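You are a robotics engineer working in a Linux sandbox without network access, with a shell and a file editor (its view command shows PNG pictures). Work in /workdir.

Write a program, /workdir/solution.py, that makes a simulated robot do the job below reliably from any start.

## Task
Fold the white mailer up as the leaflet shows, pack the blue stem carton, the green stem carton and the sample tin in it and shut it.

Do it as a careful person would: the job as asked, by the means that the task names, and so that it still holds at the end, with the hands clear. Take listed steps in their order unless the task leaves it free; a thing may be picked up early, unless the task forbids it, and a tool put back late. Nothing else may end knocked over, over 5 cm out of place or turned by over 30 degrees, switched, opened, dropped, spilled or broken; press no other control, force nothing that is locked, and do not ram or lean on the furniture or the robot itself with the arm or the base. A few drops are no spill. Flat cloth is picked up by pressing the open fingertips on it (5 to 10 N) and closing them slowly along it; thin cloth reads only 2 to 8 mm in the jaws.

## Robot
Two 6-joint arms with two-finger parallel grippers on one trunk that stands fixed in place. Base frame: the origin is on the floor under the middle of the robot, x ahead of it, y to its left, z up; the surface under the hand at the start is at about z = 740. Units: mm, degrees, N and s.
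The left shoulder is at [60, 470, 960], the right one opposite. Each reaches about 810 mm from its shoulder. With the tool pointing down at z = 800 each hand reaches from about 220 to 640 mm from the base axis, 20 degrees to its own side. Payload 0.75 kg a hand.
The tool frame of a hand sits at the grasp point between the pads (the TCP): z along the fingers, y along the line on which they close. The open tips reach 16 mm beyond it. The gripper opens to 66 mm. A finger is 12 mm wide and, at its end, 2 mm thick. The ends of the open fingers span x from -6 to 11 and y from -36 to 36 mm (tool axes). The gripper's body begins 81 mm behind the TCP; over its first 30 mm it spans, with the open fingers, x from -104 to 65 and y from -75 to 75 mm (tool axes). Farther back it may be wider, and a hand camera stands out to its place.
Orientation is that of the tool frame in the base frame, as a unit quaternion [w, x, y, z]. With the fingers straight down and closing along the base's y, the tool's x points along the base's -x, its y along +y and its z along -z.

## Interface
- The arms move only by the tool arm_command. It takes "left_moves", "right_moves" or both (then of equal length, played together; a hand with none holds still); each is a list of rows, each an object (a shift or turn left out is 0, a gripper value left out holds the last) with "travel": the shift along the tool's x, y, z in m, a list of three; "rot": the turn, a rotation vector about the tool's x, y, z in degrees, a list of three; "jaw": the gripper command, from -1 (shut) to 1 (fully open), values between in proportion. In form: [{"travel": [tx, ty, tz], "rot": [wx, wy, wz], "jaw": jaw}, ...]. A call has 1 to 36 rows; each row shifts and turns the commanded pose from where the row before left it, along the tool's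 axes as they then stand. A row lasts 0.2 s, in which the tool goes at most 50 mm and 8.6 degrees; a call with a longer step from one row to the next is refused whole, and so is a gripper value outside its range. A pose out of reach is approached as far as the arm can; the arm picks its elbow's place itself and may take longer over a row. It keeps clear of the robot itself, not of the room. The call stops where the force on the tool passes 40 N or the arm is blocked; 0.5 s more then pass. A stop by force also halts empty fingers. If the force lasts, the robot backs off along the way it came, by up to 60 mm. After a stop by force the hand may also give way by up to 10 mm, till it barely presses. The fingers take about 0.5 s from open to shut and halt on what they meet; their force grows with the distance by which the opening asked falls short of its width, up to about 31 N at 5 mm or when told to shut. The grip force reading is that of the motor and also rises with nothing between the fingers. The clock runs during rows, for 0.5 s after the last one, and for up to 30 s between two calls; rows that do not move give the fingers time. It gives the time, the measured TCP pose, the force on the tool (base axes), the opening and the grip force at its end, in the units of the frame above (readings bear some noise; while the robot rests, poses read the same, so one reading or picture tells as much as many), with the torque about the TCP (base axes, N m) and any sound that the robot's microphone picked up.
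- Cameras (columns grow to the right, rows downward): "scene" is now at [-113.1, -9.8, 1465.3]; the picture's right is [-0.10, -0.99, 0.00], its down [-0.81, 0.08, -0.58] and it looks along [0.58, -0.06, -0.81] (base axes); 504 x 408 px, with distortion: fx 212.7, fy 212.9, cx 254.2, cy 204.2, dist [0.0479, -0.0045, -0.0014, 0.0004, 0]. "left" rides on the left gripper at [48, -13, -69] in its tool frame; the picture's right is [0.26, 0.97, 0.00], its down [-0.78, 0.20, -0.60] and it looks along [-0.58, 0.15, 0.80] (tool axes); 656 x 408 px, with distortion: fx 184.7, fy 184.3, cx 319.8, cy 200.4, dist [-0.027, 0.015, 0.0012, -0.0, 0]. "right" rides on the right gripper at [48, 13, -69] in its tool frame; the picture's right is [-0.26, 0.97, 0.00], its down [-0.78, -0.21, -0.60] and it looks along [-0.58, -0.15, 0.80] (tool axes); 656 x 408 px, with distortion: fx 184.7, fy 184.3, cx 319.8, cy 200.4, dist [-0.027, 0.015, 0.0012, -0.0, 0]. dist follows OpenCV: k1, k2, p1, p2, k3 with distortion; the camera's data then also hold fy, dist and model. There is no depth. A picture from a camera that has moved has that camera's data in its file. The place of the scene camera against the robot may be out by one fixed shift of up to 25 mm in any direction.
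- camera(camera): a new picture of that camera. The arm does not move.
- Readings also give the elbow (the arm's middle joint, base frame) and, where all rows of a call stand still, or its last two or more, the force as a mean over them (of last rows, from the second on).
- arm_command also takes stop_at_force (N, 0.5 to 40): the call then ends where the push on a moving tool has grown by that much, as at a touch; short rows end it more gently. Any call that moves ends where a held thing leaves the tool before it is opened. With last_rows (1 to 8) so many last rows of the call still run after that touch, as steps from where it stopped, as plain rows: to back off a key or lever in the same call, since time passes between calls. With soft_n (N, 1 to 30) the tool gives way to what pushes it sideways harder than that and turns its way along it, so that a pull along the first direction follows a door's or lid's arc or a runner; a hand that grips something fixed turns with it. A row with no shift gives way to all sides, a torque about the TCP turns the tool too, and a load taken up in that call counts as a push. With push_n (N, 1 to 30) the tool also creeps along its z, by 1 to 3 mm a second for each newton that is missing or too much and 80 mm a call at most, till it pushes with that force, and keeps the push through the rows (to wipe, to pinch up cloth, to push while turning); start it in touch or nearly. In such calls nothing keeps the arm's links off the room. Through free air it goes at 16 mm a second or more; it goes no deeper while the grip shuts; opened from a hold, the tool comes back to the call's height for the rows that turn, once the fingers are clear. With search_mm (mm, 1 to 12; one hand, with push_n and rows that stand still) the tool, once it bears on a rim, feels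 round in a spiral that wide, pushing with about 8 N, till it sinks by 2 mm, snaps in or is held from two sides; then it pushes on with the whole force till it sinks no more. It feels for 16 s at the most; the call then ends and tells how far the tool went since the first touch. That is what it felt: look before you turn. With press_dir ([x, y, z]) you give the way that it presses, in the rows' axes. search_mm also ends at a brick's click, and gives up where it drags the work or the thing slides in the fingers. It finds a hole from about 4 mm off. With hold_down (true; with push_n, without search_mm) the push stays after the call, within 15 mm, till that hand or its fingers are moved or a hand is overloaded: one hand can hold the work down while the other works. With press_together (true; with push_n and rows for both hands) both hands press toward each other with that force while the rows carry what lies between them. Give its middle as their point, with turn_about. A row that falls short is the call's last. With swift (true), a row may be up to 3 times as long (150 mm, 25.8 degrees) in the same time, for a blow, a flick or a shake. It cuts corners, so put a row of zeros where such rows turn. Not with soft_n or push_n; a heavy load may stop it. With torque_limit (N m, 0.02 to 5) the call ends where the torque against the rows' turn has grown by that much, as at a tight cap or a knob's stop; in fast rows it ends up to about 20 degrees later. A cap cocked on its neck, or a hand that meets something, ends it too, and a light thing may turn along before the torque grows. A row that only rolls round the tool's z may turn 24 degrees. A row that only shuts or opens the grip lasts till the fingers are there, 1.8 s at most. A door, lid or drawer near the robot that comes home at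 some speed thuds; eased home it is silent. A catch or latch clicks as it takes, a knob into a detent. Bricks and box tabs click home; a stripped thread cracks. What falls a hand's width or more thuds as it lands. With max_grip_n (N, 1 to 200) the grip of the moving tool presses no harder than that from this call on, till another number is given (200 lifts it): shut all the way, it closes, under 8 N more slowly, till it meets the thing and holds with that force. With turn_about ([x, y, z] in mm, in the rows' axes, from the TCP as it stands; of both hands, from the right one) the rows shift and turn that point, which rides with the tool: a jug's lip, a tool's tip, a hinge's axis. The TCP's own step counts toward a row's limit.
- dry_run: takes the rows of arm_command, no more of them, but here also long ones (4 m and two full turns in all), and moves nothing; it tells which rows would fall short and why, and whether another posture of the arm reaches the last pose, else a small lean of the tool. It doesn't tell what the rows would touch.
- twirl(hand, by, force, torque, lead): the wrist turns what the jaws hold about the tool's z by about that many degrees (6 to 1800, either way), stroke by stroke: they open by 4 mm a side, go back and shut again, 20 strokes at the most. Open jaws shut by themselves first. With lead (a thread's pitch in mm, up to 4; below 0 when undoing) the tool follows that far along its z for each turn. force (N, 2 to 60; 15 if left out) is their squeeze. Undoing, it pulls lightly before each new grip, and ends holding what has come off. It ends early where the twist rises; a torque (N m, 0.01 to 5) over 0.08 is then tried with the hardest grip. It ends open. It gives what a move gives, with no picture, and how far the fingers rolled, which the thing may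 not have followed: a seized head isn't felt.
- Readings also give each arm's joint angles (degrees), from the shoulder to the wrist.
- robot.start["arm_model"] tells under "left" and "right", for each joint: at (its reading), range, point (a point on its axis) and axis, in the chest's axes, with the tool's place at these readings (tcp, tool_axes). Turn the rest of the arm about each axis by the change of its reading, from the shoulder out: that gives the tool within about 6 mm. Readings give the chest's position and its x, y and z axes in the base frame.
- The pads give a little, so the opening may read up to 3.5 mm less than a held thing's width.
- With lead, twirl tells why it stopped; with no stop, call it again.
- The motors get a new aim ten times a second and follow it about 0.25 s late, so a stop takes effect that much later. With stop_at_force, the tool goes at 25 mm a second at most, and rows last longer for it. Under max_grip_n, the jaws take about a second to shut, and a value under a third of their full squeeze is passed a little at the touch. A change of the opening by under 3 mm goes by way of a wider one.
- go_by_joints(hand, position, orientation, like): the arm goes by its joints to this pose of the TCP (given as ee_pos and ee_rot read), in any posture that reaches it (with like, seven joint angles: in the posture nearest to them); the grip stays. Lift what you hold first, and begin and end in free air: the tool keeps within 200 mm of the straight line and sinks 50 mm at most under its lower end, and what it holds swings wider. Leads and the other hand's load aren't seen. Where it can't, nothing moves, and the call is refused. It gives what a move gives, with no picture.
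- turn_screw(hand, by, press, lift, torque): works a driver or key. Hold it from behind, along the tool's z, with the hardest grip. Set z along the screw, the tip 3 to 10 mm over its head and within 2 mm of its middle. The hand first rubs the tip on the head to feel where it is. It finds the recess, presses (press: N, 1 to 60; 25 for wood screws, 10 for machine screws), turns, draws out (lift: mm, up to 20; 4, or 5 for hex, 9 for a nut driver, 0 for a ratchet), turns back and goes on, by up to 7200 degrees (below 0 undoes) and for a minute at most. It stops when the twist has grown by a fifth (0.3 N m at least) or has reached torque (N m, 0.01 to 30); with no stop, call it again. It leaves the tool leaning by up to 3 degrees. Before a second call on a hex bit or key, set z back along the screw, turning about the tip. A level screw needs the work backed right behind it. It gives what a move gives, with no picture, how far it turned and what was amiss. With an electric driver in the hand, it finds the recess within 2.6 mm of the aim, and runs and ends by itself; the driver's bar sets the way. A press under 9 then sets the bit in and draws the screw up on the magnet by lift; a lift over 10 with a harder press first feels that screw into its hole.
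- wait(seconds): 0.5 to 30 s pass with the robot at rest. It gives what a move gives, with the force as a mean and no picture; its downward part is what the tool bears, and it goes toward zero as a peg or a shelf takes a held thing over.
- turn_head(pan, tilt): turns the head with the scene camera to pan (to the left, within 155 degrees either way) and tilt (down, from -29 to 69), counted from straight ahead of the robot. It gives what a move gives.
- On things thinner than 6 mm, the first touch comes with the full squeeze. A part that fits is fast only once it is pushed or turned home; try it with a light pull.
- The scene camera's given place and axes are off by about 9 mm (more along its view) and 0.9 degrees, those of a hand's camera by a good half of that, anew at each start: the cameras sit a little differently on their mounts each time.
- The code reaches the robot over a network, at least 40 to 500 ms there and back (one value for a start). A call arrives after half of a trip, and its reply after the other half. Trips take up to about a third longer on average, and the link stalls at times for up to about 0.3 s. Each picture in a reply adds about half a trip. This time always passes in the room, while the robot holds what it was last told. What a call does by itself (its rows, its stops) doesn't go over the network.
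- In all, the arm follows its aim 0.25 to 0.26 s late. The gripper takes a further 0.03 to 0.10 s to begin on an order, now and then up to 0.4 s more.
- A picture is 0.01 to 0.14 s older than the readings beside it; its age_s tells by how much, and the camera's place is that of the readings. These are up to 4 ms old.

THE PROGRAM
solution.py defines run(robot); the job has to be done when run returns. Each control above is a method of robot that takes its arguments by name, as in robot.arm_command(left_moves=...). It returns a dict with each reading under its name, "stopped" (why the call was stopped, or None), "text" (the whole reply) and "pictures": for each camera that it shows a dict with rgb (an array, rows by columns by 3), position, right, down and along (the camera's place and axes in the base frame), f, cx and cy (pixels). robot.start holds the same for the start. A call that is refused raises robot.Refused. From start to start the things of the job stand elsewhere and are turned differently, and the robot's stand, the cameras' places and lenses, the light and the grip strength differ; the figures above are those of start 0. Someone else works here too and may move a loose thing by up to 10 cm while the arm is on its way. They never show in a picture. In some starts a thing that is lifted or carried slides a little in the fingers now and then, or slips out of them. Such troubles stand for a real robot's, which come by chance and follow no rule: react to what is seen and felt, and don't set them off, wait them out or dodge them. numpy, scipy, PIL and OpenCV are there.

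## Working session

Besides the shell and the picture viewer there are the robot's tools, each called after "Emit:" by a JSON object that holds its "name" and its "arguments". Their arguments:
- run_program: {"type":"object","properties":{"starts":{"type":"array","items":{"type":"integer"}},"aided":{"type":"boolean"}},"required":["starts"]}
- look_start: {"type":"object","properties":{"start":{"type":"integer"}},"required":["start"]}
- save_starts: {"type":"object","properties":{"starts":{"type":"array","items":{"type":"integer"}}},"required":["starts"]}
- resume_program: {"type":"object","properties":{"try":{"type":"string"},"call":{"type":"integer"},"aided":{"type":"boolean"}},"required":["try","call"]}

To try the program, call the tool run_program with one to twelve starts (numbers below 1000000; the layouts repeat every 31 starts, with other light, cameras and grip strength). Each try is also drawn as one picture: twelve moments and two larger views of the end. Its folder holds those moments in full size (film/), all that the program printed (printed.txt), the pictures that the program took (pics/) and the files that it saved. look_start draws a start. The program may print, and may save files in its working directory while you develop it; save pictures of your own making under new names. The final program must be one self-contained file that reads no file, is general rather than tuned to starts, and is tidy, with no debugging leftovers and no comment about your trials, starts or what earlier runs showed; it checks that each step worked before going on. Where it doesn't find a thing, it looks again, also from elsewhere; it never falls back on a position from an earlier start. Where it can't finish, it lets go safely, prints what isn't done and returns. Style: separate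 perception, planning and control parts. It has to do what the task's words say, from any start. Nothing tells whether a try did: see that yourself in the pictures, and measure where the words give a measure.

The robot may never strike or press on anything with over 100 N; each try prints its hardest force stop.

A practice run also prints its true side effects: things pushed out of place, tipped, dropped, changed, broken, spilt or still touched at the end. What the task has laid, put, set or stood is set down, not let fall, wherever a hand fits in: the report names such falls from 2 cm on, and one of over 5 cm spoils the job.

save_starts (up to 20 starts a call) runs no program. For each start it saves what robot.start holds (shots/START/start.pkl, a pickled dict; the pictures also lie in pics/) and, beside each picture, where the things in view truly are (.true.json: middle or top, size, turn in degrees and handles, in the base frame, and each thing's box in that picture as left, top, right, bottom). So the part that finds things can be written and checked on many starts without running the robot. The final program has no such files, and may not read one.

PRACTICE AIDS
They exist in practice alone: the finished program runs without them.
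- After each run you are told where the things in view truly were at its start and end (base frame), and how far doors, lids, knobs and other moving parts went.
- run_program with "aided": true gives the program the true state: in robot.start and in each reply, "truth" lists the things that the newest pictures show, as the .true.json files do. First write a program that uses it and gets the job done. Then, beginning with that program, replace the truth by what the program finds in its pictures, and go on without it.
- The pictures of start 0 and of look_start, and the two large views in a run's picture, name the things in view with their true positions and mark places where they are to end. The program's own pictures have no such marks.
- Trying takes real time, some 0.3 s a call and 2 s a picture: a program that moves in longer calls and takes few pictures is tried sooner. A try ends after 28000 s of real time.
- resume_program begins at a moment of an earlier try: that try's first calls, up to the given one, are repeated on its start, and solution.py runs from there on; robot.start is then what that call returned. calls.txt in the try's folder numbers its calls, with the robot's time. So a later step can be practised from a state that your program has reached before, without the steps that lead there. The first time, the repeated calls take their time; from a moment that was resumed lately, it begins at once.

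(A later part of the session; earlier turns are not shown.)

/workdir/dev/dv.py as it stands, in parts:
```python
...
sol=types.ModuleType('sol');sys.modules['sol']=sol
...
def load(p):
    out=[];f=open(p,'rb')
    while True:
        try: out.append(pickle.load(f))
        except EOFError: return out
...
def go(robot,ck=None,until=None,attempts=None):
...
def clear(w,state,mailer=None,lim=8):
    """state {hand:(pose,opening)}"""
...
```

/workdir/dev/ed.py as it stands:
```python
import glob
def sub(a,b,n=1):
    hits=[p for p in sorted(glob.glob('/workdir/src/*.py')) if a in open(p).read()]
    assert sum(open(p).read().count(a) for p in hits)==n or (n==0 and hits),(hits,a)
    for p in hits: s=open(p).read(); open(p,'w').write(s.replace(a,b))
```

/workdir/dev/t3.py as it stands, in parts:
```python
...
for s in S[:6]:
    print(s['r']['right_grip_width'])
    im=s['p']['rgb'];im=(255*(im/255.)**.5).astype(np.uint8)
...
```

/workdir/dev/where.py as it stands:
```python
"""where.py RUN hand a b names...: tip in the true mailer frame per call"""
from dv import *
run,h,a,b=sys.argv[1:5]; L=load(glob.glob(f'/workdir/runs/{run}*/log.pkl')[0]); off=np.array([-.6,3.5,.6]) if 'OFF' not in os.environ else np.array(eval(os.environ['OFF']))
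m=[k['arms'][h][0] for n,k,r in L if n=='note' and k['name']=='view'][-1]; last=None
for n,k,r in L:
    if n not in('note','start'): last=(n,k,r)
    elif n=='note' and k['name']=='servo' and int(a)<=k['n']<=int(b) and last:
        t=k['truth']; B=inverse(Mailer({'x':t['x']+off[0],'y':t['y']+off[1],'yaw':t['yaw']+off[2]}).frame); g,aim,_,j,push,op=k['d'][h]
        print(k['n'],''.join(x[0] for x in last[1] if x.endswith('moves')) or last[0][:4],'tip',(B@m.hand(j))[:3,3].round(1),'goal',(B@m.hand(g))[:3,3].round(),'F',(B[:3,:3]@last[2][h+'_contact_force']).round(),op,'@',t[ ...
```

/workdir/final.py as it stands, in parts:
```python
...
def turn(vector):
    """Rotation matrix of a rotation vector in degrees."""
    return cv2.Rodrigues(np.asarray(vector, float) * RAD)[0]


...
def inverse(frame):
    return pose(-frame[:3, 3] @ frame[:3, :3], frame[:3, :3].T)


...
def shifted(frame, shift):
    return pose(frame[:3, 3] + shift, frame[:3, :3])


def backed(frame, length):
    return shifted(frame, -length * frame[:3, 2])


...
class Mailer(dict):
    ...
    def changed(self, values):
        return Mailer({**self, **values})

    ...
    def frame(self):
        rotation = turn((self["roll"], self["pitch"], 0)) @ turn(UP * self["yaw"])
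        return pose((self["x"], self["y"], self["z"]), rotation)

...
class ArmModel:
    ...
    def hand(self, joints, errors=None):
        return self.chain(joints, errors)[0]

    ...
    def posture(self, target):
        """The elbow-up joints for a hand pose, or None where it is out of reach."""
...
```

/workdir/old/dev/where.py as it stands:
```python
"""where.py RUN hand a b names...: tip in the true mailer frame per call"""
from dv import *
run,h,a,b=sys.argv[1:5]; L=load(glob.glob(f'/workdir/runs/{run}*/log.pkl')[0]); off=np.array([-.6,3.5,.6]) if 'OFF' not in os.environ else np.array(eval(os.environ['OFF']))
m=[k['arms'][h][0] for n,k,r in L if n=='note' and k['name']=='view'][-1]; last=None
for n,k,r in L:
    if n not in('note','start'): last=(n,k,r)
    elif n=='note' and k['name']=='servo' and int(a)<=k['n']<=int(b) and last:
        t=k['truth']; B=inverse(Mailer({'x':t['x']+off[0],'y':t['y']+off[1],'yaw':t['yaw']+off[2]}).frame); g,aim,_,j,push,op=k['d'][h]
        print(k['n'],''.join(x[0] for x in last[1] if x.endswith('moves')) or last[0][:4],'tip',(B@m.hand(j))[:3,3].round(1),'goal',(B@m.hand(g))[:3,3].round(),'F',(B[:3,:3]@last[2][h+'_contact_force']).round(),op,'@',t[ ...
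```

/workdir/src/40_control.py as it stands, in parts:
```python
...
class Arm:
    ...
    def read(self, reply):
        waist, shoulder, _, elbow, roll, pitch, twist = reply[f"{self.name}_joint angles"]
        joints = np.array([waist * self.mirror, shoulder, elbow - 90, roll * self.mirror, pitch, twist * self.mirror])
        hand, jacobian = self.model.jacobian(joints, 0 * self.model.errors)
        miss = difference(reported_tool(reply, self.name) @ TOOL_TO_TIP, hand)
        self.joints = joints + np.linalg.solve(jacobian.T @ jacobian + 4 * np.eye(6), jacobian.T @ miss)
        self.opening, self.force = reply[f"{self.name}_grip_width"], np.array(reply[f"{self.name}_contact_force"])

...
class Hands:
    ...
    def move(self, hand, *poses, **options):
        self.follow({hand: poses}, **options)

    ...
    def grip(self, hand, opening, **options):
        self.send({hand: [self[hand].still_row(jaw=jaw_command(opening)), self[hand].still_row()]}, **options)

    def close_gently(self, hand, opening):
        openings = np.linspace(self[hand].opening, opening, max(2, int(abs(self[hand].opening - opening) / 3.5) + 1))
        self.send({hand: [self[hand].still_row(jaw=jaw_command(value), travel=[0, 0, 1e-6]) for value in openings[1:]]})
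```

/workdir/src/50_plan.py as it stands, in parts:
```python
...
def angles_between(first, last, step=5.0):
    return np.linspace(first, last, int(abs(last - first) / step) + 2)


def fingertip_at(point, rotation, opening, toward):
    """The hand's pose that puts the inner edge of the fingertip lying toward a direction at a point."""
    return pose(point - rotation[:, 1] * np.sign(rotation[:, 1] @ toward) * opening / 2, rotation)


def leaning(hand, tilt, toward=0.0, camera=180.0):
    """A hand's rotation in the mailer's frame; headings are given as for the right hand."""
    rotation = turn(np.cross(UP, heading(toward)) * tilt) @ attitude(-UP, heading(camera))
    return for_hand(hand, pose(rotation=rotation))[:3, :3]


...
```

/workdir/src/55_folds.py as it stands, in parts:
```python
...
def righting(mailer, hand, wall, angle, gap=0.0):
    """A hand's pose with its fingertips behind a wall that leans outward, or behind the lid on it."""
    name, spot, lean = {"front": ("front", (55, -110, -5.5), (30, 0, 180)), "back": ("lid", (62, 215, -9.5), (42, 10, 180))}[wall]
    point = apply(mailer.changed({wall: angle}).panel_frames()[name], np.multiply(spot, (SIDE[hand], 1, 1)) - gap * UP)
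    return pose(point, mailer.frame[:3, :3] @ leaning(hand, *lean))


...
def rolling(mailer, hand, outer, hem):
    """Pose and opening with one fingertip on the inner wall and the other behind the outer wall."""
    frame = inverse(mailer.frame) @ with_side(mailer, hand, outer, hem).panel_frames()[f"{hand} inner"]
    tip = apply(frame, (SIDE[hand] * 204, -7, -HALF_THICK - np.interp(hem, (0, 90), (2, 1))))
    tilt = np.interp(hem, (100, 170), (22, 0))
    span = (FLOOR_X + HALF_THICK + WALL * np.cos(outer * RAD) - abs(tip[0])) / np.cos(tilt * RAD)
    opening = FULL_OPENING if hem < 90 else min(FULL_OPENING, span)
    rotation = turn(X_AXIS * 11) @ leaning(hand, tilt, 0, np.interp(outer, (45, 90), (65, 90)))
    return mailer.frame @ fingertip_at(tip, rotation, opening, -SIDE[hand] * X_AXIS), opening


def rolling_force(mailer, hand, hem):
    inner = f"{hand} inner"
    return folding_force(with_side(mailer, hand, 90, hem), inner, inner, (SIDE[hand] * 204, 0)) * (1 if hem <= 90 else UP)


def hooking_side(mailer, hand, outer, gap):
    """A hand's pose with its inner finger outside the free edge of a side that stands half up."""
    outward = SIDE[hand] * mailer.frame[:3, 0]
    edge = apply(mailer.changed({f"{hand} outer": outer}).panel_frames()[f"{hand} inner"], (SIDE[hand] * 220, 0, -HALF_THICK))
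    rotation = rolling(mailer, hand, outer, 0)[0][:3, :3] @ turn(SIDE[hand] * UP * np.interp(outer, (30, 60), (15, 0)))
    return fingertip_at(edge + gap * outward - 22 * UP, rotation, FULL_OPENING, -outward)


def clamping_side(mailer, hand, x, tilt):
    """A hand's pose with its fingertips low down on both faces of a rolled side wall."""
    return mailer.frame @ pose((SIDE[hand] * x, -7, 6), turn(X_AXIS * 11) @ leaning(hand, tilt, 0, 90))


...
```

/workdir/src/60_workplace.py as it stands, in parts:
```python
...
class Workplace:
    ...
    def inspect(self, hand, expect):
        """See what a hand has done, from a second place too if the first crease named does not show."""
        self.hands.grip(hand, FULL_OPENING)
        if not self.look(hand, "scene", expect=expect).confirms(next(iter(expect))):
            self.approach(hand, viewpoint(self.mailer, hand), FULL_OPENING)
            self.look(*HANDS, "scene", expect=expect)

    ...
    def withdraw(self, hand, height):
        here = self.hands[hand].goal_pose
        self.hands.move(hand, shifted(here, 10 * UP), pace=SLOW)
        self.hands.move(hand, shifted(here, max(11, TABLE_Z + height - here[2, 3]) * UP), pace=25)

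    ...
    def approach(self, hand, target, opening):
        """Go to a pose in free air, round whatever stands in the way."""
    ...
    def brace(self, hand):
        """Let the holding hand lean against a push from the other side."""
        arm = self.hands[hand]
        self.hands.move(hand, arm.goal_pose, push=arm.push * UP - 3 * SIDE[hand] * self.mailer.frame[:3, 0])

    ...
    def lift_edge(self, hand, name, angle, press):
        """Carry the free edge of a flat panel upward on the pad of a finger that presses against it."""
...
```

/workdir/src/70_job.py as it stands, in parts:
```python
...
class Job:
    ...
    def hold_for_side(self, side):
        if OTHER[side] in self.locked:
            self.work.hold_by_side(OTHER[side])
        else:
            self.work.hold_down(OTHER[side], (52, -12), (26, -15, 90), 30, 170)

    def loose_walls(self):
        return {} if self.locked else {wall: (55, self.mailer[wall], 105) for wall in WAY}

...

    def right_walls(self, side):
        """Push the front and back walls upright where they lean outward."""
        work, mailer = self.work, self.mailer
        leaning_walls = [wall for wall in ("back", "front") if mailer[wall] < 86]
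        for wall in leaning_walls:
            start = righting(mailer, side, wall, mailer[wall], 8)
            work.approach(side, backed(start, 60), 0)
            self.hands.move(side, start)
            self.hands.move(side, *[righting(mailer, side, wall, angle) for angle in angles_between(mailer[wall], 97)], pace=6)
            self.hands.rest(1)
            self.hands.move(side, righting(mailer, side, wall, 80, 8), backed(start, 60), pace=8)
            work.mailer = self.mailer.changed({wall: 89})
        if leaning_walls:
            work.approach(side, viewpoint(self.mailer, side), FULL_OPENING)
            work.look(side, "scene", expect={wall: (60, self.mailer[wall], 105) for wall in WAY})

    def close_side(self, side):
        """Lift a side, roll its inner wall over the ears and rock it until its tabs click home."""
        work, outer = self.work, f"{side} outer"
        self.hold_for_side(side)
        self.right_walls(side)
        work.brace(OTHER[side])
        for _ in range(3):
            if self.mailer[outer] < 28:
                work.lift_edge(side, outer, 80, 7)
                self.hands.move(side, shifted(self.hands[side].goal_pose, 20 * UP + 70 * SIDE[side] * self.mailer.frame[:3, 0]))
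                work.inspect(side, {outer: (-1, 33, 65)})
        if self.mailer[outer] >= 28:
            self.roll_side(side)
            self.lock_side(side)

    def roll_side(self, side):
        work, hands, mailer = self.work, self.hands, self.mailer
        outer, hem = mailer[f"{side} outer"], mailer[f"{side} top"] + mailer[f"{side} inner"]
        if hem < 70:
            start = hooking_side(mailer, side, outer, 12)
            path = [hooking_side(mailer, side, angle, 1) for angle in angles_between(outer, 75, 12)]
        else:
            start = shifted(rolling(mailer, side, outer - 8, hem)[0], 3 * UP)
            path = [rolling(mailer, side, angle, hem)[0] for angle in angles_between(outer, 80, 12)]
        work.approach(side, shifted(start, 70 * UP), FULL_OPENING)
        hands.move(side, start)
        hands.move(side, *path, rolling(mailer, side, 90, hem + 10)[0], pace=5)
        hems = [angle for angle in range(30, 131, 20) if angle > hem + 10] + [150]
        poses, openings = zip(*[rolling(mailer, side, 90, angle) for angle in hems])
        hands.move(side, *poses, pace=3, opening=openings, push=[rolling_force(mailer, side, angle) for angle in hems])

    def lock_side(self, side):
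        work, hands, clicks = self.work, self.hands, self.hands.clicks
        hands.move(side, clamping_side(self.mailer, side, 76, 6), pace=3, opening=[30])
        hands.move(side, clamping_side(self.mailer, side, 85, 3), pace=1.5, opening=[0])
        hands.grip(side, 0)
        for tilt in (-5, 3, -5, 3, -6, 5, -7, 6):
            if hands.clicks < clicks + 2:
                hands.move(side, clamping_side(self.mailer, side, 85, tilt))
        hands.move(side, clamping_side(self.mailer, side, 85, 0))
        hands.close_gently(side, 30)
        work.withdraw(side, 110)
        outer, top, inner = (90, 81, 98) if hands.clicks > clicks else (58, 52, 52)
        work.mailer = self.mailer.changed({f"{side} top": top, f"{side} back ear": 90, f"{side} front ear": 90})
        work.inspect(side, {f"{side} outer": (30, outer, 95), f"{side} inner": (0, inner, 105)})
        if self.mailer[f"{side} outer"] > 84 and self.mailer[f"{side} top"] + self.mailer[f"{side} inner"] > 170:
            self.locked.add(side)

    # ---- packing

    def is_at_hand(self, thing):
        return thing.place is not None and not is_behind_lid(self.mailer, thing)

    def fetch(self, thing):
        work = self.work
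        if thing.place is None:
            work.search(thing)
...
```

```bash
cd /workdir/dev && sed -n '/lock the right/,$p' ../runs/068_start51/out.txt | cut -c1-170 | head -30; cat lk.py; python3 lk.py 068_start51 385
```

```text
# 340 lock the right side wall t697 real1129
353 look 0.93 @389,-12,-88.0 err 1,-5,-1 front 91 back 93
356 look 0.91 @389,-13,-87.8 err 1,-5,-1
367 look 0.93 @391,-13,-86.9 err 2,-5,-1 Router 33
  >> 378 heard: click, click
385 look 0.77 @390,-11,-86.7 err 0,-2,-1 Router 86(TRUE 90) Rinner 53(TRUE 99)
# 385 lock the right side wall t815 real1315
408 look 0.77 @390,-14,-86.5 err 0,-5,-1 Router 88 Rtop 52(TRUE 81) Rinner 78(TRUE 98)
# 408 lock the right side wall t846 real1374
431 look 0.66 @389,-15,-86.4 err 0,-5,-0 Router 88 Rtop 52(TRUE 82) Rinner 79(TRUE 97)
# 431 lock the right side wall t878 real1431
# 431 EXC StepFailed('3 attempts were not enough') ['dv.py:77', '70_job.py:69']
"""lk.py RUN n...: redo a logged look and draw it"""
from looks import *
ims=[]
for l in looks(sys.argv[1]):
    if 'after' in l and str(l['n']) in sys.argv[2:]:
        views=[mk(*v) for v in l['views']]; ex=eval(os.environ['EX']) if 'EX' in os.environ else l['kw'].get('expect') or {}
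        g=Mailer(l['before']).changed({n:v[1] for n,v in ex.items()}); t=time.time()
        f=refit_mailer(views,g,{n:(v[0],v[2]) for n,v in ex.items()})
        print(l['n'],round(f.agreement,2),round(time.time()-t,1),[v.name for v in views])
        for i,n in enumerate(PANELS):
            if n in ex or n!='floor' and abs(f.mailer[n]-l['truth'].get(n,0))>3: print('  ',n,round(f.mailer[n],1),'true',l['truth'].get(n),'found',f.found[i].round(1),'of',f.expected[i].round(1),'margin',round(f.margins.get(n,-1),1))
        ims.append(draw(f,None))
W=max(i.shape[1] for i in ims); cv2.imwrite('/workdir/pics/m.png',np.concatenate([np.pad(i,((0,0),(0,W-i.shape[1]),(0,0))) for i in ims])[:,:,::-1])
385 0.77 1.4 ['right', 'scene']
   right outer 85.5 true 89.6 found 3.8 of 6.1 margin 10.6
   right inner 53.2 true 99.3 found 16.4 of 27.8 margin 4.1
```

View /workdir/pics/m.png

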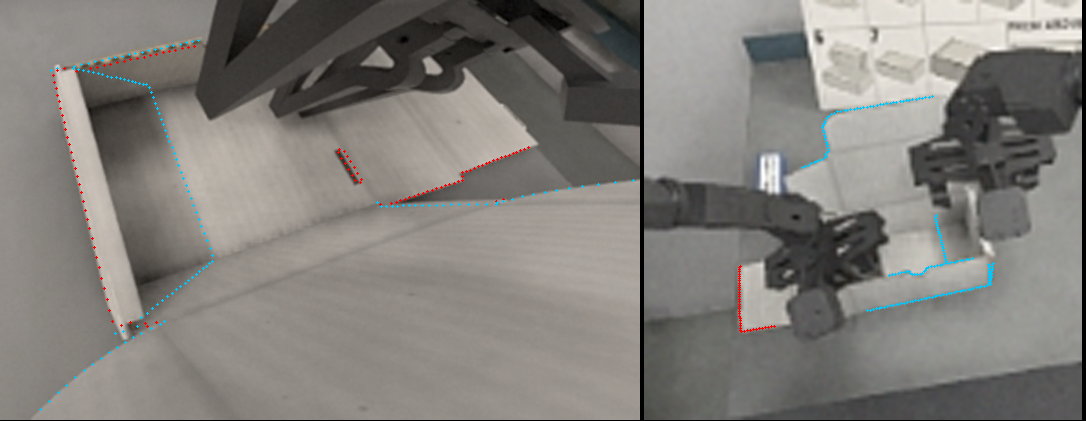

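```bash
cd /workdir/dev && python3 - <<'E'
from ed import sub
s=open('/workdir/src/70_job.py').read()
a=s.index('    def close_side'); b=s.index('    # ---- packing')
open('/workdir/src/70_job.py','w').write(s[:a]+'''    def close_side(self, side):
        """Lift a side, roll its inner wall over the ears and rock it until its tabs click home."""
        work, outer = self.work, f"{side} outer"
        self.hold_for_side(side)
        self.right_walls(side, 86)
        work.brace(OTHER[side])
        for _ in range(3):
            if self.mailer[outer] < 28:
                work.lift_edge(side, outer, 80, 7)
                self.hands.move(side, shifted(self.hands[side].goal_pose, 20 * UP + 70 * SIDE[side] * self.mailer.frame[:3, 0]))
                work.inspect(side, {outer: (-1, 33, 65), **self.loose_walls()})
        if self.mailer[outer] >= 28:
            self.right_walls(side, 84)
            self.roll_side(side)
            self.lock_side(side)
            self.check_side(side)

    def roll_side(self, side):
        work, hands, mailer = self.work, self.hands, self.mailer
        outer, hem = mailer[f"{side} outer"], min(mailer[f"{side} top"] + mailer[f"{side} inner"], 135)
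        if hem < 70:
            lead = [(hooking_side(mailer, side, outer, 12), FULL_OPENING)]
            lead += [(hooking_side(mailer, side, angle, 1), FULL_OPENING) for angle in angles_between(outer, 75, 12)]
        else:
            lead = [rolling(mailer, side, angle, max(hem - 8, 90)) for angle in angles_between(outer - 10, 82, 12)]
        poses, openings = zip(*lead, rolling(mailer, side, 90, hem + 10))
        work.approach(side, shifted(poses[0], 70 * UP), openings[0])
        hands.move(side, poses[0])
        hands.move(side, *poses[1:], pace=5, opening=openings[1:])
        hems = [angle for angle in range(30, 131, 20) if angle > hem + 10] + [150]
        poses, openings = zip(*[rolling(mailer, side, 90, angle) for angle in hems])
        hands.move(side, *poses, pace=3, opening=openings, push=[rolling_force(mailer, side, angle) for angle in hems])

    def lock_side(self, side):
        hands, clicks = self.hands, self.hands.clicks
        hands.move(side, clamping_side(self.mailer, side, 76, 6), pace=3, opening=[30])
        hands.move(side, clamping_side(self.mailer, side, 85, 3), pace=1.5, opening=[0])
        hands.grip(side, 0)
        for tilt in (-5, 3, -5, 3, -6, 5, -7, 6):
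            if hands.clicks < clicks + 2 and hands[side].opening < 20:
                hands.move(side, clamping_side(self.mailer, side, 85, tilt))
        hands.move(side, clamping_side(self.mailer, side, 85, 0))
        hands.close_gently(side, min(hands[side].opening + 22, FULL_OPENING))
        self.work.withdraw(side, 110)

    def check_side(self, side):
        """A side is locked if its tabs have clicked and it stays upright; otherwise it springs half open."""
        work, (outer, top, inner) = self.work, (f"{side} {part}" for part in ("outer", "top", "inner"))
        if self.hands.clicks:
            work.mailer = self.mailer.changed({top: 81, inner: 98, f"{side} back ear": 90, f"{side} front ear": 90})
            work.inspect(side, {outer: (30, 90, 95)})
        if self.hands.clicks and self.mailer[outer] > 84:
            self.locked.add(side)
            self.hands.clicks = 0
        else:
            work.mailer = self.mailer.changed({top: 48})
            work.inspect(side, {outer: (30, 55, 95), inner: (0, 60, 105), **self.loose_walls()})

'''+s[b:])
sub('''    def right_walls(self, side):''','''    def right_walls(self, side, least):''')
sub('''if mailer[wall] < 86]''','''if mailer[wall] < least]''')
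sub('''    tilt = np.interp(hem, (100, 170), (22, 0))
''','''    tilt = np.interp(hem, (100, 170), (22, 0)) + 0.35 * (90 - outer) * (hem >= 90)
''')
E
grep -h -B1 -A1 "heard" ../runs/068_*/out.txt | grep heard | sort | awk '{$2="";print}' | sort | uniq -c; python3 - <<'E'
import sys; sys.path.insert(0,'/workdir/dev')
from dv import *
for r in ('068_start52','068_start53','068_start54'):
  L=load(f'/workdir/runs/{r}/log.pkl')
  print([(k['n'],r['left_grip_width'],r['right_grip_width']) for n,k,r in L if r and 'click' in r.get('text','') and n!='start'])
job=pickle.load(open(f'/workdir/runs/068_start112/ck_319.pkl','rb'))[0]; w=job.work
w.mailer=w.mailer.changed({'back':82})
for side_state in ({},{'right outer':34,'right top':0,'right inner':0}):
  m=w.mailer.changed(side_state)
  for wall in WAY:
    for a,g,b in ((82,8,60),(82,8,0),(97,0,0)):
        print(wall,a,clear(w,{'right':(backed(righting(m,'right',wall,a,g),b),0)},m.changed({wall:a})))
w.mailer=w.mailer.changed({'back':90})
for a in (41,51,62,72,82,90):
    T,op=rolling(w.mailer,'right',a,102); print(a,(inverse(w.mailer.frame)@T)[:3,3].round(),round(op),w.hands['right'].model.posture(T).round(),clear(w,{'right':(T,op)},w.mailer.changed({'right outer':max(a,51)})))
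E
```

```text
     14 >>  heard: click, click
[(260, 29.0, 8.6), (350, 8.6, 47.8)]
[(294, 29.1, 8.5), (385, 8.7, 48.0)]
[(265, 28.7, 8.9), (348, 8.6, 47.9)]
front 82 
front 82 
front 97 r.f--Rinner 2; r.f+-front -1; r.f+-Rinner -6
back 82 
back 82 r.r--tuck 6
back 97 
front 82 
front 82 r.mount-Rinner 7
front 97 r.f+-front -1
back 82 
back 82 r.r--tuck 6
back 97 
41 [117. -14.  63.] 47 [ 36.  25.  27.  72.  26. 166.] right joints [ 36.  25.  27.  72.  26. 166.]; r.f+-Router 2; r.f+-Rtop 2
51 [107. -14.  63.] 52 [ 39.  25.  25.  61.  23. 172.] right joints [ 39.  25.  25.  61.  23. 172.]; r.f+-Router -3; r.f+-Rtop -3; r.f+-Rinner 1
62 [ 95. -12.  62.] 55 [  42.   26.   21.   47.   22. -172.] right joints [  42.   26.   21.   47.   22. -172.]; r.f+-Router 1; r.f+-Rtop 1
72 [84. -9. 59.] 57 [  44.   28.   17.   34.   22. -165.] right joints [  44.   28.   17.   34.   22. -165.]
82 [73. -7. 55.] 57 [  47.   30.   13.   22.   24. -157.] r.f+-Router 2
90 [64. -5. 50.] 56 [  48.   32.   10.   13.   26. -152.] r.f+-Router -0; r.cam-Rwing 7
```

```bash
cd /workdir/dev && python3 - <<'E'
from ed import sub
sub('''    tilt = np.interp(hem, (100, 170), (22, 0)) + 0.35 * (90 - outer) * (hem >= 90)
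    span = (FLOOR_X + HALF_THICK + WALL * np.cos(outer * RAD) - abs(tip[0])) / np.cos(tilt * RAD)
    opening = FULL_OPENING if hem < 90 else min(FULL_OPENING, span)
    rotation = turn(X_AXIS * 11) @ leaning(hand, tilt, 0, np.interp(outer, (45, 90), (65, 90)))
''','''    if hem < 90:
        tilt, camera, opening = 22, np.interp(outer, (45, 90), (65, 90)), FULL_OPENING
    else:
        tilt, camera = np.interp(hem, (100, 170), (22, 0)) + 0.35 * (90 - outer), 90
        opening = min(FULL_OPENING, (FLOOR_X + HALF_THICK + (WALL + 4) * np.cos(outer * RAD) - abs(tip[0])) / np.cos(tilt * RAD))
    rotation = turn(X_AXIS * 11) @ leaning(hand, tilt, 0, camera)
''')
E
cat > t43.py <<'E'
from dv import *
job=pickle.load(open(f'/workdir/runs/068_start112/ck_319.pkl','rb'))[0]; w=job.work
for yaw in (-86,-96):
  w.mailer=w.mailer.changed({'back':90,'yaw':yaw})
  for a,up in ((41,70),(41,35),(41,0),(51,0),(62,0),(72,0),(82,0),(90,0)):
    T,op=rolling(w.mailer,'right',a,102); T=shifted(T,up*UP); print(a,(inverse(w.mailer.frame)@T)[:3,3].round(),round(op),w.hands['right'].model.posture(T).round(),clear(w,{'right':(T,op)},w.mailer.changed({'right outer':max(a,51)})))
  print([w.hands['right'].model.posture(hooking_side(w.mailer.changed({'right top':0,'right inner':0}),'right',a,1)).round()[5] for a in (30,45,60,75)])
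E
python3 t43.py
```

```text
41 [121.  -4. 132.] 51 [ 35.  17.  23.  52.  33. 162.] 
41 [121.  -4.  97.] 51 [ 35.  21.  25.  60.  30. 153.] 
41 [121.  -4.  62.] 51 [ 35.  26.  25.  69.  28. 142.] 
51 [109.  -4.  63.] 55 [ 38.  26.  23.  59.  25. 154.] r.f+-Router 2; r.f+-Rtop 2
62 [97. -4. 62.] 58 [ 41.  27.  20.  46.  23. 170.] right joints [ 41.  27.  20.  46.  23. 170.]; r.cam-Rwing 7
72 [85. -4. 60.] 58 [  44.   28.   16.   34.   23. -172.] right joints [  44.   28.   16.   34.   23. -172.]; r.cam-Rwing 7
82 [73. -5. 55.] 58 [  46.   30.   13.   22.   24. -162.] r.cam-Rwing 6
90 [64. -5. 50.] 56 [  48.   32.   10.   14.   26. -153.] r.f+-Router -0; r.cam-Rwing 7
[np.float64(-162.0), np.float64(-156.0), np.float64(-162.0), np.float64(-161.0)]
41 [121.  -4. 132.] 51 [ 40.  12.  31.  55.  22. 170.] right joints [ 40.  12.  31.  55.  22. 170.]
41 [121.  -4.  97.] 51 [ 40.  17.  32.  70.  19. 154.] 
41 [121.  -4.  62.] 51 [ 40.  23.  33.  87.  18. 136.] 
51 [109.  -4.  63.] 55 [ 42.  23.  29.  70.  15. 156.] r.f+-Router 2; r.f+-Rtop 2
62 [97. -4. 62.] 58 [  45.   24.   25.   45.   14. -172.] right joints [  45.   24.   25.   45.   14. -172.]; r.cam-Rwing 6
72 [85. -4. 60.] 58 [  48.   26.   21.   25.   16. -156.] r.cam-Rwing 6
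82 [73. -5. 55.] 58 [  50.   28.   16.   11.   19. -140.] r.cam-Rwing 6
90 [64. -5. 50.] 56 [  51.   30.   12.    3.   23. -131.] r.f+-Router -0; r.cam-Rwing 7
[np.float64(-155.0), np.float64(-139.0), np.float64(-141.0), np.float64(-140.0)]
```

```bash
cd /workdir/dev && python3 - <<'E'
from ed import sub
sub('''    if hem < 90:
        tilt, camera, opening = 22, np.interp(outer, (45, 90), (65, 90)), FULL_OPENING
    else:
        tilt, camera = np.interp(hem, (100, 170), (22, 0)) + 0.35 * (90 - outer), 90
        opening = min(FULL_OPENING, (FLOOR_X + HALF_THICK + (WALL + 4) * np.cos(outer * RAD) - abs(tip[0])) / np.cos(tilt * RAD))
    rotation = turn(X_AXIS * 11) @ leaning(hand, tilt, 0, camera)
''','''    tilt = np.interp(outer + hem, (190, 260), (22, 0))
    span = (FLOOR_X + HALF_THICK + WALL * np.cos(outer * RAD) - abs(tip[0])) / np.cos(tilt * RAD)
    opening = FULL_OPENING if hem < 90 else min(FULL_OPENING, span)
    rotation = turn(X_AXIS * 11) @ leaning(hand, tilt, 0, np.interp(outer, (35, 60, 90), (50, 73, 90)))
''')
sub('''    rotation = rolling(mailer, hand, outer, 0)[0][:3, :3] @ turn(SIDE[hand] * UP * np.interp(outer, (30, 60), (15, 0)))
    return fingertip_at(edge + gap * outward - 22 * UP, rotation, FULL_OPENING, -outward)''','''    return fingertip_at(edge + gap * outward - 22 * UP, rolling(mailer, hand, outer, 0)[0][:3, :3], FULL_OPENING, -outward)''')
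sub('''rolling(mailer, side, angle, max(hem - 8, 90)) for angle in angles_between(outer - 10, 82, 12)''','''rolling(mailer, side, angle, max(hem, 180 - angle)) for angle in angles_between(outer - 14, 82, 12)''')
E
cat > t43.py <<'E'
from dv import *
job=pickle.load(open(f'/workdir/runs/068_start112/ck_319.pkl','rb'))[0]; w=job.work
for yaw in (-86,-96):
  w.mailer=w.mailer.changed({'back':90,'yaw':yaw})
  for a,up in ((37,70),(37,35),(37,0),(48,0),(60,0),(71,0),(82,0),(90,0)):
    T,op=rolling(w.mailer,'right',a,max(110,180-a)); T=shifted(T,up*UP); print(a,(inverse(w.mailer.frame)@T)[:3,3].round(),round(op),w.hands['right'].model.posture(T).round(),clear(w,{'right':(T,op)},w.mailer.changed({'right outer':max(a,51)})))
  print([w.hands['right'].model.posture(hooking_side(w.mailer.changed({'right top':0,'right inner':0}),'right',a,1)).round()[5] for a in (30,45,60,75)])
E
python3 t43.py
```

```text
37 [110. -22. 106.] 53 [  45.   19.   19.   15.   30. -118.] 
37 [110. -22.  71.] 53 [  45.   23.   20.   19.   25. -123.] 
37 [110. -22.  36.] 53 [  45.   28.   21.   24.   20. -129.] r.f--Rfe 0; r.f--Rinner -5; r.f+-Router 2; r.f+-Rtop 2
48 [104. -18.  44.] 54 [  45.   28.   19.   22.   22. -136.] r.f--Rinner -5; r.f+-Router -1; r.f+-Rtop -1; r.f+-Rinner 2
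60 [ 95. -13.  52.] 55 [  46.   28.   17.   19.   24. -144.] r.f--Rinner -3; r.f+-Router 1; r.f+-Rtop 1
71 [ 84. -10.  56.] 55 [  46.   28.   14.   17.   25. -147.] r.f--Rinner 1
82 [73. -7. 50.] 56 [  48.   31.   12.   15.   25. -150.] r.f--Rinner 1
90 [64. -5. 45.] 54 [  49.   33.    8.    8.   28. -147.] r.f--Rinner 1; r.f+-Router -0; r.cam-Rwing 7
[np.float64(-162.0), np.float64(-158.0), np.float64(-161.0), np.float64(-161.0)]
37 [110. -22. 106.] 53 [ 49.  17.  22.   5.  26. -96.] 
37 [110. -22.  71.] 53 [ 49.  21.  24.   7.  20. -99.] 
37 [110. -22.  36.] 53 [  49.   26.   25.   11.   15. -103.] r.f--Rfe 0; r.f--Rinner -5; r.f+-Router 2; r.f+-Rtop 2
48 [104. -18.  44.] 54 [  49.   26.   23.    9.   17. -111.] r.f--Rinner -5; r.f+-Router -1; r.f+-Rtop -1; r.f+-Rinner 2
60 [ 95. -13.  52.] 55 [  50.   26.   20.    8.   19. -120.] r.f--Rinner -3; r.f+-Router 1; r.f+-Rtop 1
71 [ 84. -10.  56.] 55 [  50.   27.   18.    6.   21. -125.] r.f--Rinner 1
82 [73. -7. 50.] 56 [  51.   29.   15.    4.   22. -128.] r.f--Rinner 1
90 [64. -5. 45.] 54 [  52.   31.   11.   -1.   25. -127.] r.f--Rinner 1; r.f+-Router -0; r.cam-Rwing 7
[np.float64(-155.0), np.float64(-141.0), np.float64(-141.0), np.float64(-140.0)]
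```

```bash
cd /workdir/dev && python3 - <<'E'
from ed import sub
sub('''        outer, hem = mailer[f"{side} outer"], min(mailer[f"{side} top"] + mailer[f"{side} inner"], 135)
        if hem < 70:
            lead = [(hooking_side(mailer, side, outer, 12), FULL_OPENING)]
            lead += [(hooking_side(mailer, side, angle, 1), FULL_OPENING) for angle in angles_between(outer, 75, 12)]
        else:
            lead = [rolling(mailer, side, angle, max(hem, 180 - angle)) for angle in angles_between(outer - 14, 82, 12)]
        poses, openings = zip(*lead, rolling(mailer, side, 90, hem + 10))
''','''        hem = min(mailer[f"{side} top"] + mailer[f"{side} inner"], 135)
        poses, openings = zip(*standing_side_up(mailer, side, hem))
''')
sub('''def clamping_side(''','''def standing_side_up(mailer, hand, hem):
    """Poses and openings that bring a half raised side upright, whether its inner wall is still flat or half rolled."""
    outer = mailer[f"{hand} outer"]
    if hem < 70:
        path = [(hooking_side(mailer, hand, angle), FULL_OPENING) for angle in angles_between(outer, 75, 12)]
    else:
        path = [rolling(mailer, hand, angle, max(hem, 180 - angle)) for angle in angles_between(outer, 82, 12)]
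    start = shifted(path[0][0], 11 * SIDE[hand] * mailer.frame[:3, 0]), path[0][1]
    return [start] + path + [rolling(mailer, hand, 90, hem + 10)]


def clamping_side(''')
sub("def hooking_side(mailer, hand, outer, gap):","def hooking_side(mailer, hand, outer):")
sub("edge + gap * outward - 22 * UP","edge + outward - 22 * UP")
E
cd ..; cat > solution.py <<'E'
import sys; sys.path.insert(0,'/workdir/dev')
from dv import *
_cs=sol.Job.close_side
def cs(self,side):
    if self.work.robot.n==319: self.hands.clicks=0; self.check_side(side)
    _cs(self,side)
sol.Job.close_side=cs
def run(robot): go(robot,ck=('068_start112',319),attempts=3,until='fetch')
E
```

```text
(no output)
```

Emit:
{"name": "resume_program", "arguments": {"try": "068_start112", "call": 319, "aided": true}}

```text
start 112: the program ran to its end; ended at 1005 s after 101 calls; force stops 2, the hardest at 40 N; side effects: stem mailer is still touched; picture: runs/078_start112/film.png
truly, at the start (base frame, mm): white mailer middle [374.0, -140.0, 741.0], turned -104.0 degrees; blue stem carton middle [320.0, 121.0, 749.0], turned 17.0 degrees; white mailer inside top [378.0, -141.0, 743.0], turned -104.0 degrees; green stem carton middle [331.0, -420.0, 749.0], turned 33.0 degrees; sample tin middle [448.0, -425.0, 748.0], turned -60.0 degrees; white mailer left front ear middle [320.0, -13.0, 741.0], turned to -0.0 degrees (shut 90.0, open 0.0); white mailer left outer wall middle [404.0, -23.0, 741.0], turned to -0.0 degrees (shut 90.0, open 0.0); white mailer front wall middle [292.0, -118.0, 741.0], turned to 0.0 degrees (shut 90.0, open 0.0); white mailer left wall top middle [413.0, 10.0, 741.0], turned to 0.0 degrees (shut 90.0, open 0.0); white mailer left inner wall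 middle [421.0, 44.0, 741.0], turned to 0.0 degrees (shut 90.0, open 0.0); white mailer right inner wall middle [327.0, -323.0, 741.0], turned to 0.0 degrees (shut 90.0, open 0.0); white mailer right wall top middle [336.0, -289.0, 741.0], turned to 0.0 degrees (shut 90.0, open 0.0); white mailer right back ear middle [428.0, -266.0, 741.0], turned to 0.0 degrees (shut 90.0, open 0.0); white mailer right outer wall middle [344.0, -256.0, 741.0], turned to -0.0 degrees (shut 90.0, open 0.0); white mailer right lid wing middle [513.0, -279.0, 741.0], turned to 0.0 degrees (shut 90.0, open 0.0); white mailer left back ear middle [483.0, -55.0, 741.0], turned to 0.0 degrees (shut 90.0, open 0.0)
truly, at the end (base frame, mm): white mailer middle [396.0, -14.0, 741.0], turned -87.0 degrees; blue stem carton middle [563.0, 173.0, 749.0], turned 1.0 degrees; white mailer inside top [400.0, -13.0, 743.0], turned -87.0 degrees; green stem carton middle [331.0, -420.0, 749.0], turned 33.0 degrees; sample tin middle [448.0, -425.0, 748.0], turned -60.0 degrees; white mailer left front ear middle [327.0, 90.0, 771.0], turned to -19.4 degrees (shut 90.0, open 0.0); white mailer right inner wall middle [401.0, -110.0, 806.0], turned to 66.5 degrees (shut 90.0, open 0.0); white mailer right lid wing middle [453.0, -110.0, 857.0], turned to 7.4 degrees (shut 90.0, open 0.0); white mailer left outer wall middle [388.0, 106.0, 742.0], turned to 0.6 degrees (shut 90.0, open 0.0); white mailer front wall middle [341.0, -17.0, 773.0], turned to 89.1 degrees (shut 90.0, open 0.0); white mailer right wall top middle [403.0, -140.0, 794.0], turned to 45.9 degrees (shut 90.0, open 0.0); white mailer back wall middle [450.0, -10.0, 773.0], turned to 89.7 degrees (shut 90.0, open 0.0); white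 mailer right front ear middle [370.0, -101.0, 772.0], turned to 89.1 degrees (shut 90.0, open 0.0); white mailer left wall top middle [386.0, 141.0, 742.0], turned to -0.2 degrees (shut 90.0, open 0.0); white mailer right back ear middle [431.0, -98.0, 772.0], turned to 86.8 degrees (shut 90.0, open 0.0); white mailer lid middle [450.0, -10.0, 857.0], turned to 0.6 degrees (shut 90.0, open 0.0)
truly, parts that move: white mailer left front ear turns from 90 (shut) to 0 (open) degrees: -0 at the start, -43.3 to -0 on the way, -19.4 at the end; white mailer left outer wall turns from 90 (shut) to 0 (open) degrees: -0 at the start, -0.1 to 1.7 on the way, 0.6 at the end; white mailer front wall turns from 90 (shut) to 0 (open) degrees: 0 at the start, 0 to 152.5 on the way, 89.1 at the end; white mailer left wall top turns from 90 (shut) to 0 (open) degrees: 0 at the start, -0.3 to 1.7 on the way, -0.2 at the end; white mailer left inner wall turns from 90 (shut) to 0 (open) degrees: 0 at the start, -0.1 to 0.3 on the way, 0.1 at the end; white mailer right inner wall turns from 90 (shut) to 0 (open) degrees: 0 at the start, -0.5 to 111.9 on the way, 66.5 at the end; white mailer right wall top turns from 90 (shut) to 0 (open) degrees: 0 at the start, -0.5 to 81.3 on the way, 45.9 at the end; white mailer right back ear turns from 90 (shut) to 0 (open) degrees: 0 at the start, -61.7 to 149.1 on the way, 86.8 at the end
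```

```bash
cd /workdir && ./o | cut -c1-180
```

```text
== /workdir/runs/078_start112
# 319 lock the right side wall t776 real0
322 look 0.84 @393,-12,-86.4 err -3,0,-0 front 91 back 83 Rwing -0?(TRUE 6) Router 51 Rtop 51(TRUE 45) Rinner 60(TRUE 65)
333 look 0.80 @392,-12,-86.4 err -4,1,-0 front 91 back 94 Rwing -0(TRUE 5) Rtop 51(TRUE 45)
358 look 0.63 @391,-12,-86.5 err -6,1,-1 front 92 back 94?(TRUE 90) Rwing -0?(TRUE 7) Router 55?(TRUE 52) Rinner 60?(TRUE 66)
364 look 0.79 @392,-12,-86.2 err -5,1,-0 front 90 back 93 Rwing 0(TRUE 7) Router 51 Rinner 64
# 364 lock the right side wall t880 real118
389 look 0.67 @391,-12,-86.7 err -6,1,-1 front 93(TRUE 89) back 90 Rbe 90?(TRUE 87) Rwing 0?(TRUE 7) Router 55?(TRUE 52) Rinner 60?(TRUE 66)
395 look 0.78 @393,-12,-86.2 err -4,1,-0 front 90 back 93 Rwing 1(TRUE 7) Router 51 Rinner 64
# 395 lock the right side wall t952 real197
420 look 0.77 @391,-12,-86.7 err -5,2,0 front 91 back 93?(TRUE 90) Rbe 90?(TRUE 87) Rwing 1?(TRUE 7) Router 51 Rinner 66
# 420 lock the right side wall t1004 real254
# 420 EXC StepFailed('3 attempts were not enough') ['dv.py:76', '70_job.py:69']
03:26:19
```

```bash
cd /workdir/dev && OFF=-3,1,0 python3 where.py 078_start112 right 333 357 back front "right outer" "right top" "right inner" "right back ear" "right front ear"| cut -c1-200; echo;  OFF=-3,1,0 python3 where.py 068_start112 right 299 308 back front "right outer" "right top" "right inner" "right back ear" "right front ear"| cut -c1-200; grep -m1 "^25. look" ../runs/068_start52/out.txt; OFF=0,0,0 python3 where.py 068_start52 right 255 262 back front "right outer" "right top" "right inner" "right back ear" "right front ear"| cut -c1-200
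```

```text
334 l tip [190.4  -2.1 147.7] goal [190.  -2. 150.] F [-4. 10. -4.] 65.8 @ 396.0 -13.0 -86.0 0 91.4 89.9 51.6 45.0 65.0 86.5 89.4
335 go_b tip [190.5  -2.3 147.7] goal [190.  -2. 150.] F [-4.  9. -4.] 65.8 @ 396.0 -13.0 -86.0 0 91.4 89.9 51.6 45.0 65.0 86.5 89.4
336 r tip [141.9 -12.  181. ] goal [112. -18. 116.] F [ 7. -8. -0.] 53.9 @ 396.0 -13.0 -86.0 0 91.4 89.9 51.6 45.0 64.9 86.5 89.4
337 r tip [111.9 -18.9 117.6] goal [112. -18. 116.] F [-2.  1.  5.] 53.9 @ 396.0 -13.0 -86.0 0 91.4 89.9 51.0 45.0 64.9 86.5 89.4
338 r tip [112.8 -18.3  51.8] goal [112. -18.  46.] F [ 3. -3. 15.] 53.4 @ 396.0 -13.0 -86.0 0 91.4 89.9 49.2 49.7 70.7 87.9 89.7
339 r tip [67.6 -5.7 39.4] goal [65. -8. 38.] F [ 13. -10.   3.] 47.6 @ 397.0 -13.0 -86.0 0 90.8 89.7 87.7 51.2 72.6 89.4 92.8
340 r tip [74.  -8.7 23.3] goal [74. -9. 25.] F [ 9. -9.  4.] 36.0 @ 397.0 -12.0 -86.0 0 90.6 89.7 87.3 60.6 88.5 89.3 89.6
341 r tip [76.2 -9.2  5.8] goal [75. -9.  6.] F [-2.  1.  6.] 32.2 @ 397.0 -13.0 -86.0 0 90.6 89.7 88.6 64.4 96.3 89.4 89.6
342 r tip [85.4 -9.8  3.3] goal [85. -9.  6.] F [10. -8.  1.] 8.4 @ 397.0 -12.0 -86.0 0 90.6 89.7 90.0 70.8 109.4 89.5 89.5
343 r tip [85.5 -9.8  3.3] goal [85. -9.  6.] F [10. -9.  2.] 8.4 @ 397.0 -12.0 -86.0 0 90.6 89.7 90.0 70.9 109.2 89.5 89.5
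344 r tip [ 85.7 -10.    4.5] goal [85. -9.  6.] F [ 14. -10.   4.] 8.4 @ 397.0 -12.0 -86.0 0 90.6 89.7 90.3 72.5 107.7 89.8 89.8
345 r tip [85.4 -9.8  3.4] goal [85. -9.  6.] F [-14.  10.  -8.] 8.4 @ 397.0 -12.0 -86.0 0 90.6 89.7 90.0 70.5 109.6 89.5 89.5
346 r tip [ 85.  -10.    4.6] goal [84. -9.  6.] F [ 14. -10.   5.] 8.7 @ 397.0 -13.0 -86.0 0 90.6 89.7 90.3 72.8 107.4 89.8 89.8
347 r tip [ 84.5 -10.1   3.8] goal [84. -9.  6.] F [-14.  11. -10.] 8.4 @ 397.0 -13.0 -86.0 0 90.5 89.6 90.0 70.1 110.0 89.5 89.5
348 r tip [ 85.3 -10.3   4.1] goal [84. -9.  6.] F [ 13. -11.   3.] 8.7 @ 397.0 -13.0 -86.0 0 90.6 89.7 90.3 72.2 108.0 89.8 89.8
349 r tip [ 84.4 -10.1   3.7] goal [84. -9.  6.] F [-14.  11.  -9.] 8.7 @ 397.0 -13.0 -86.0 0 90.5 89.6 90.0 69.1 111.0 89.5 89.5
350 r tip [85.4 -9.5  5.5] goal [85. -8.  6.] F [ 16. -11.   5.] 8.7 @ 396.0 -13.0 -86.0 1 90.5 89.6 90.3 71.9 108.2 89.8 89.9
351 r tip [ 84.3 -10.5   4.1] goal [84. -9.  6.] F [-12.   9.  -8.] 8.7 @ 397.0 -13.0 -86.0 0 90.5 89.6 90.0 68.6 111.4 89.5 89.5
352 r tip [ 84.8 -10.6   4.2] goal [84. -9.  6.] F [12. -9.  4.] 8.1 @ 397.0 -13.0 -86.0 0 90.5 89.6 90.0 70.2 109.9 89.5 89.5
353 r tip [83.3 -9.4  5.4] goal [84. -9.  6.] F [ 4. -3.  4.] 29.6 @ 397.0 -13.0 -86.0 0 90.5 89.6 89.9 69.2 109.5 89.5 89.5
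354 r tip [80.7 -9.  17.2] goal [84. -9. 16.] F [-3.  3. -8.] 29.9 @ 397.0 -13.0 -86.0 0 90.5 89.6 88.8 63.1 100.4 89.4 89.5
355 r tip [ 82.2 -11.8 106.7] goal [ 84.  -9. 108.] F [ 0. -1. -6.] 29.6 @ 397.0 -13.0 -86.0 0 90.5 89.6 51.6 45.9 66.0 89.4 89.3
356 r tip [ 82.  -11.2 109.2] goal [ 84.  -9. 108.] F [-7.  5. -4.] 65.5 @ 397.0 -13.0 -86.0 0 90.5 89.6 51.6 45.9 66.0 89.4 89.3

299 r tip [111.4  -6.7 104.9] goal [113.  -6. 103.] F [10. -9.  2.] 65.8 @ 396.0 -12.0 -86.0 0 79.1 90.2 87.2 13.0 5.4 88.8 92.6
300 r tip [ 70.2 -10.9  27.7] goal [73. -8. 25.] F [11. -8.  6.] 40.9 @ 396.0 -12.0 -86.0 0 81.2 90.2 88.6 78.3 61.0 90.3 92.8
301 r tip [ 71.6 -10.2  24.2] goal [73. -8. 25.] F [13. -8.  6.] 36.5 @ 396.0 -12.0 -86.0 0 82.0 90.2 90.5 80.5 65.6 94.3 93.0
302 r tip [ 74.3 -10.5   4. ] goal [75. -8.  6.] F [-2.  1.  4.] 31.9 @ 396.0 -12.0 -86.0 0 82.4 90.1 88.7 81.3 78.0 89.2 90.6
303 r tip [ 84.7 -10.5   2.8] goal [ 84. -10.   6.] F [11. -5.  1.] 8.7 @ 397.0 -12.0 -86.0 0 82.4 90.1 90.0 70.6 109.5 89.5 89.5
304 r tip [ 84.6 -10.6   2.8] goal [ 84. -10.   6.] F [ 9. -5.  2.] 8.7 @ 397.0 -12.0 -86.0 0 82.4 90.1 90.0 70.7 109.4 89.5 89.5
305 r tip [ 85.3 -10.8   4.1] goal [ 84. -10.   6.] F [13. -9.  3.] 8.7 @ 397.0 -12.0 -86.0 0 82.4 90.1 90.3 71.4 108.7 89.9 89.8
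306 r tip [ 84.5 -10.8   3.7] goal [ 84. -10.   6.] F [-10.  11.  -7.] 8.7 @ 397.0 -12.0 -86.0 0 82.4 90.1 89.9 71.0 109.1 89.5 89.5
307 r tip [ 85.2 -10.7   5.3] goal [84. -9.  6.] F [14. -9.  4.] 8.7 @ 396.0 -12.0 -86.0 1 82.4 90.1 90.3 72.3 107.8 89.9 89.8
308 r tip [ 85.  -10.7   4. ] goal [84. -9.  6.] F [-11.  12.  -9.] 8.7 @ 396.0 -12.0 -86.0 0 82.4 90.0 89.9 72.0 108.2 89.5 89.5
251 look 0.90 @391,-10,-86.8 err -0,-0,0 Router 33
255 r tip [71.2 -6.4 27.5] goal [73. -7. 25.] F [11. -8.  5.] 37.3 @ 391.0 -11.0 -87.0 0 87.3 90.0 90.2 99.2 41.6 89.7 89.7
256 r tip [74.6 -8.1 22.4] goal [74. -8. 25.] F [10. -9.  4.] 33.3 @ 392.0 -10.0 -87.0 0 87.3 90.0 89.5 98.1 52.1 89.4 89.8
257 r tip [75.3 -6.8  6.6] goal [76. -8.  6.] F [-4.  3.  6.] 33.4 @ 392.0 -10.0 -87.0 0 87.3 90.0 89.1 98.1 60.0 89.4 89.4
258 r tip [85.3 -7.4  6.4] goal [85. -9.  6.] F [ 6. -4.  5.] 8.6 @ 392.0 -10.0 -86.0 0 87.1 90.0 89.9 71.5 108.6 89.5 89.5
259 r tip [85.4 -7.4  6.4] goal [85. -9.  6.] F [ 6. -4.  5.] 8.6 @ 392.0 -10.0 -86.0 0 87.1 90.0 89.9 71.6 108.5 89.5 89.5
260 r tip [86.3 -6.   6. ] goal [85. -8.  6.] F [12. -7.  2.] 8.6 @ 392.0 -10.0 -87.0 0 87.2 90.0 90.4 79.8 100.6 89.9 89.9
261 r tip [86.  -6.2  5.6] goal [85. -8.  6.] F [-12.  10.  -4.] 8.3 @ 392.0 -10.0 -87.0 0 87.2 90.0 89.7 80.0 100.4 89.5 89.5
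262 r tip [85.7 -5.9  5.6] goal [85. -8.  6.] F [-4.  3. -7.] 29.9 @ 392.0 -10.0 -87.0 0 87.2 90.0 89.6 80.0 99.3 89.5 89.5
```

```bash
cd /workdir/dev && cat > t44.py <<'E'
from dv import *
for d in sorted(glob.glob('/workdir/runs/%s_*'%sys.argv[1])):
    L=load(d+'/log.pkl'); M=[k['arms'] for n,k,r in L if n=='note' and k['name']=='view'][-1]; out=[]; last=None
    for n,k,r in L:
        if n not in('note','start'): last=r
        elif n=='note' and k['name']=='servo':
            for h in HANDS:
                g,aim,_,j,push,op=k['d'][h]; t=k['truth']
                if 7<op<10 and t.get(f'{h} inner',0)>90 and abs(M[h][0].hand(g)[2,3]-741.5-9)<4: out.append(f"{h[0]}{M[h][0].hand(j)[2,3]-741.5:.1f}/{t[h+' top']:.0f}"+'*'*last['text'].count('click'))
    print(d[-9:],*out[:14])
E
python3 t44.py 068
```

```text
_start110 r8.4/71 r8.4/71 r7.8/80** r7.8/80 l8.6/72 l8.6/72 l8.1/80** l7.8/80
_start112 r2.8/71 r2.8/71 r4.1/71 r3.7/71 r5.3/72 r4.0/72 r4.2/73 r4.3/69 r5.1/73 r3.6/69 r4.0/71
8_start51 r6.7/71 r6.7/71 r6.0/78 r5.9/78 r5.8/80** r5.6/80 r3.3/81 r3.3/81 r4.2/81 r3.6/81 r4.4/81 r3.4/81 r4.1/81 r4.0/81
8_start52 r6.4/72 r6.4/72 r6.0/80** r5.6/80 l7.5/71 l7.6/71 l7.3/80** l7.0/79
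8_start53 r3.2/70 r3.2/71 r3.3/77 r3.3/76 r4.6/80** r3.3/80 l7.1/70 l7.1/70 l6.8/79 l6.3/78 l7.3/80** l5.8/81
8_start54 r5.6/70 r5.6/70 r4.9/78 r5.1/78 r4.3/80** r4.3/80 l8.6/71 l8.6/71 l8.0/79 l7.9/80** l7.6/80
8_start55 r2.8/71 r2.8/71 r3.2/74 r3.6/74 r3.5/80 r3.6/80** r3.7/80 l4.4/71 l4.5/71 l4.1/78 l4.2/78 l4.2/80** l3.4/80
8_start56 r8.1/71 r7.7/80 r7.2/80** r7.2/80
8_start57
8_start58 r6.4/71 r6.3/71 r5.9/79 r5.6/79** r5.8/80 l6.4/71 l6.3/71 l5.9/80** l6.1/80
```

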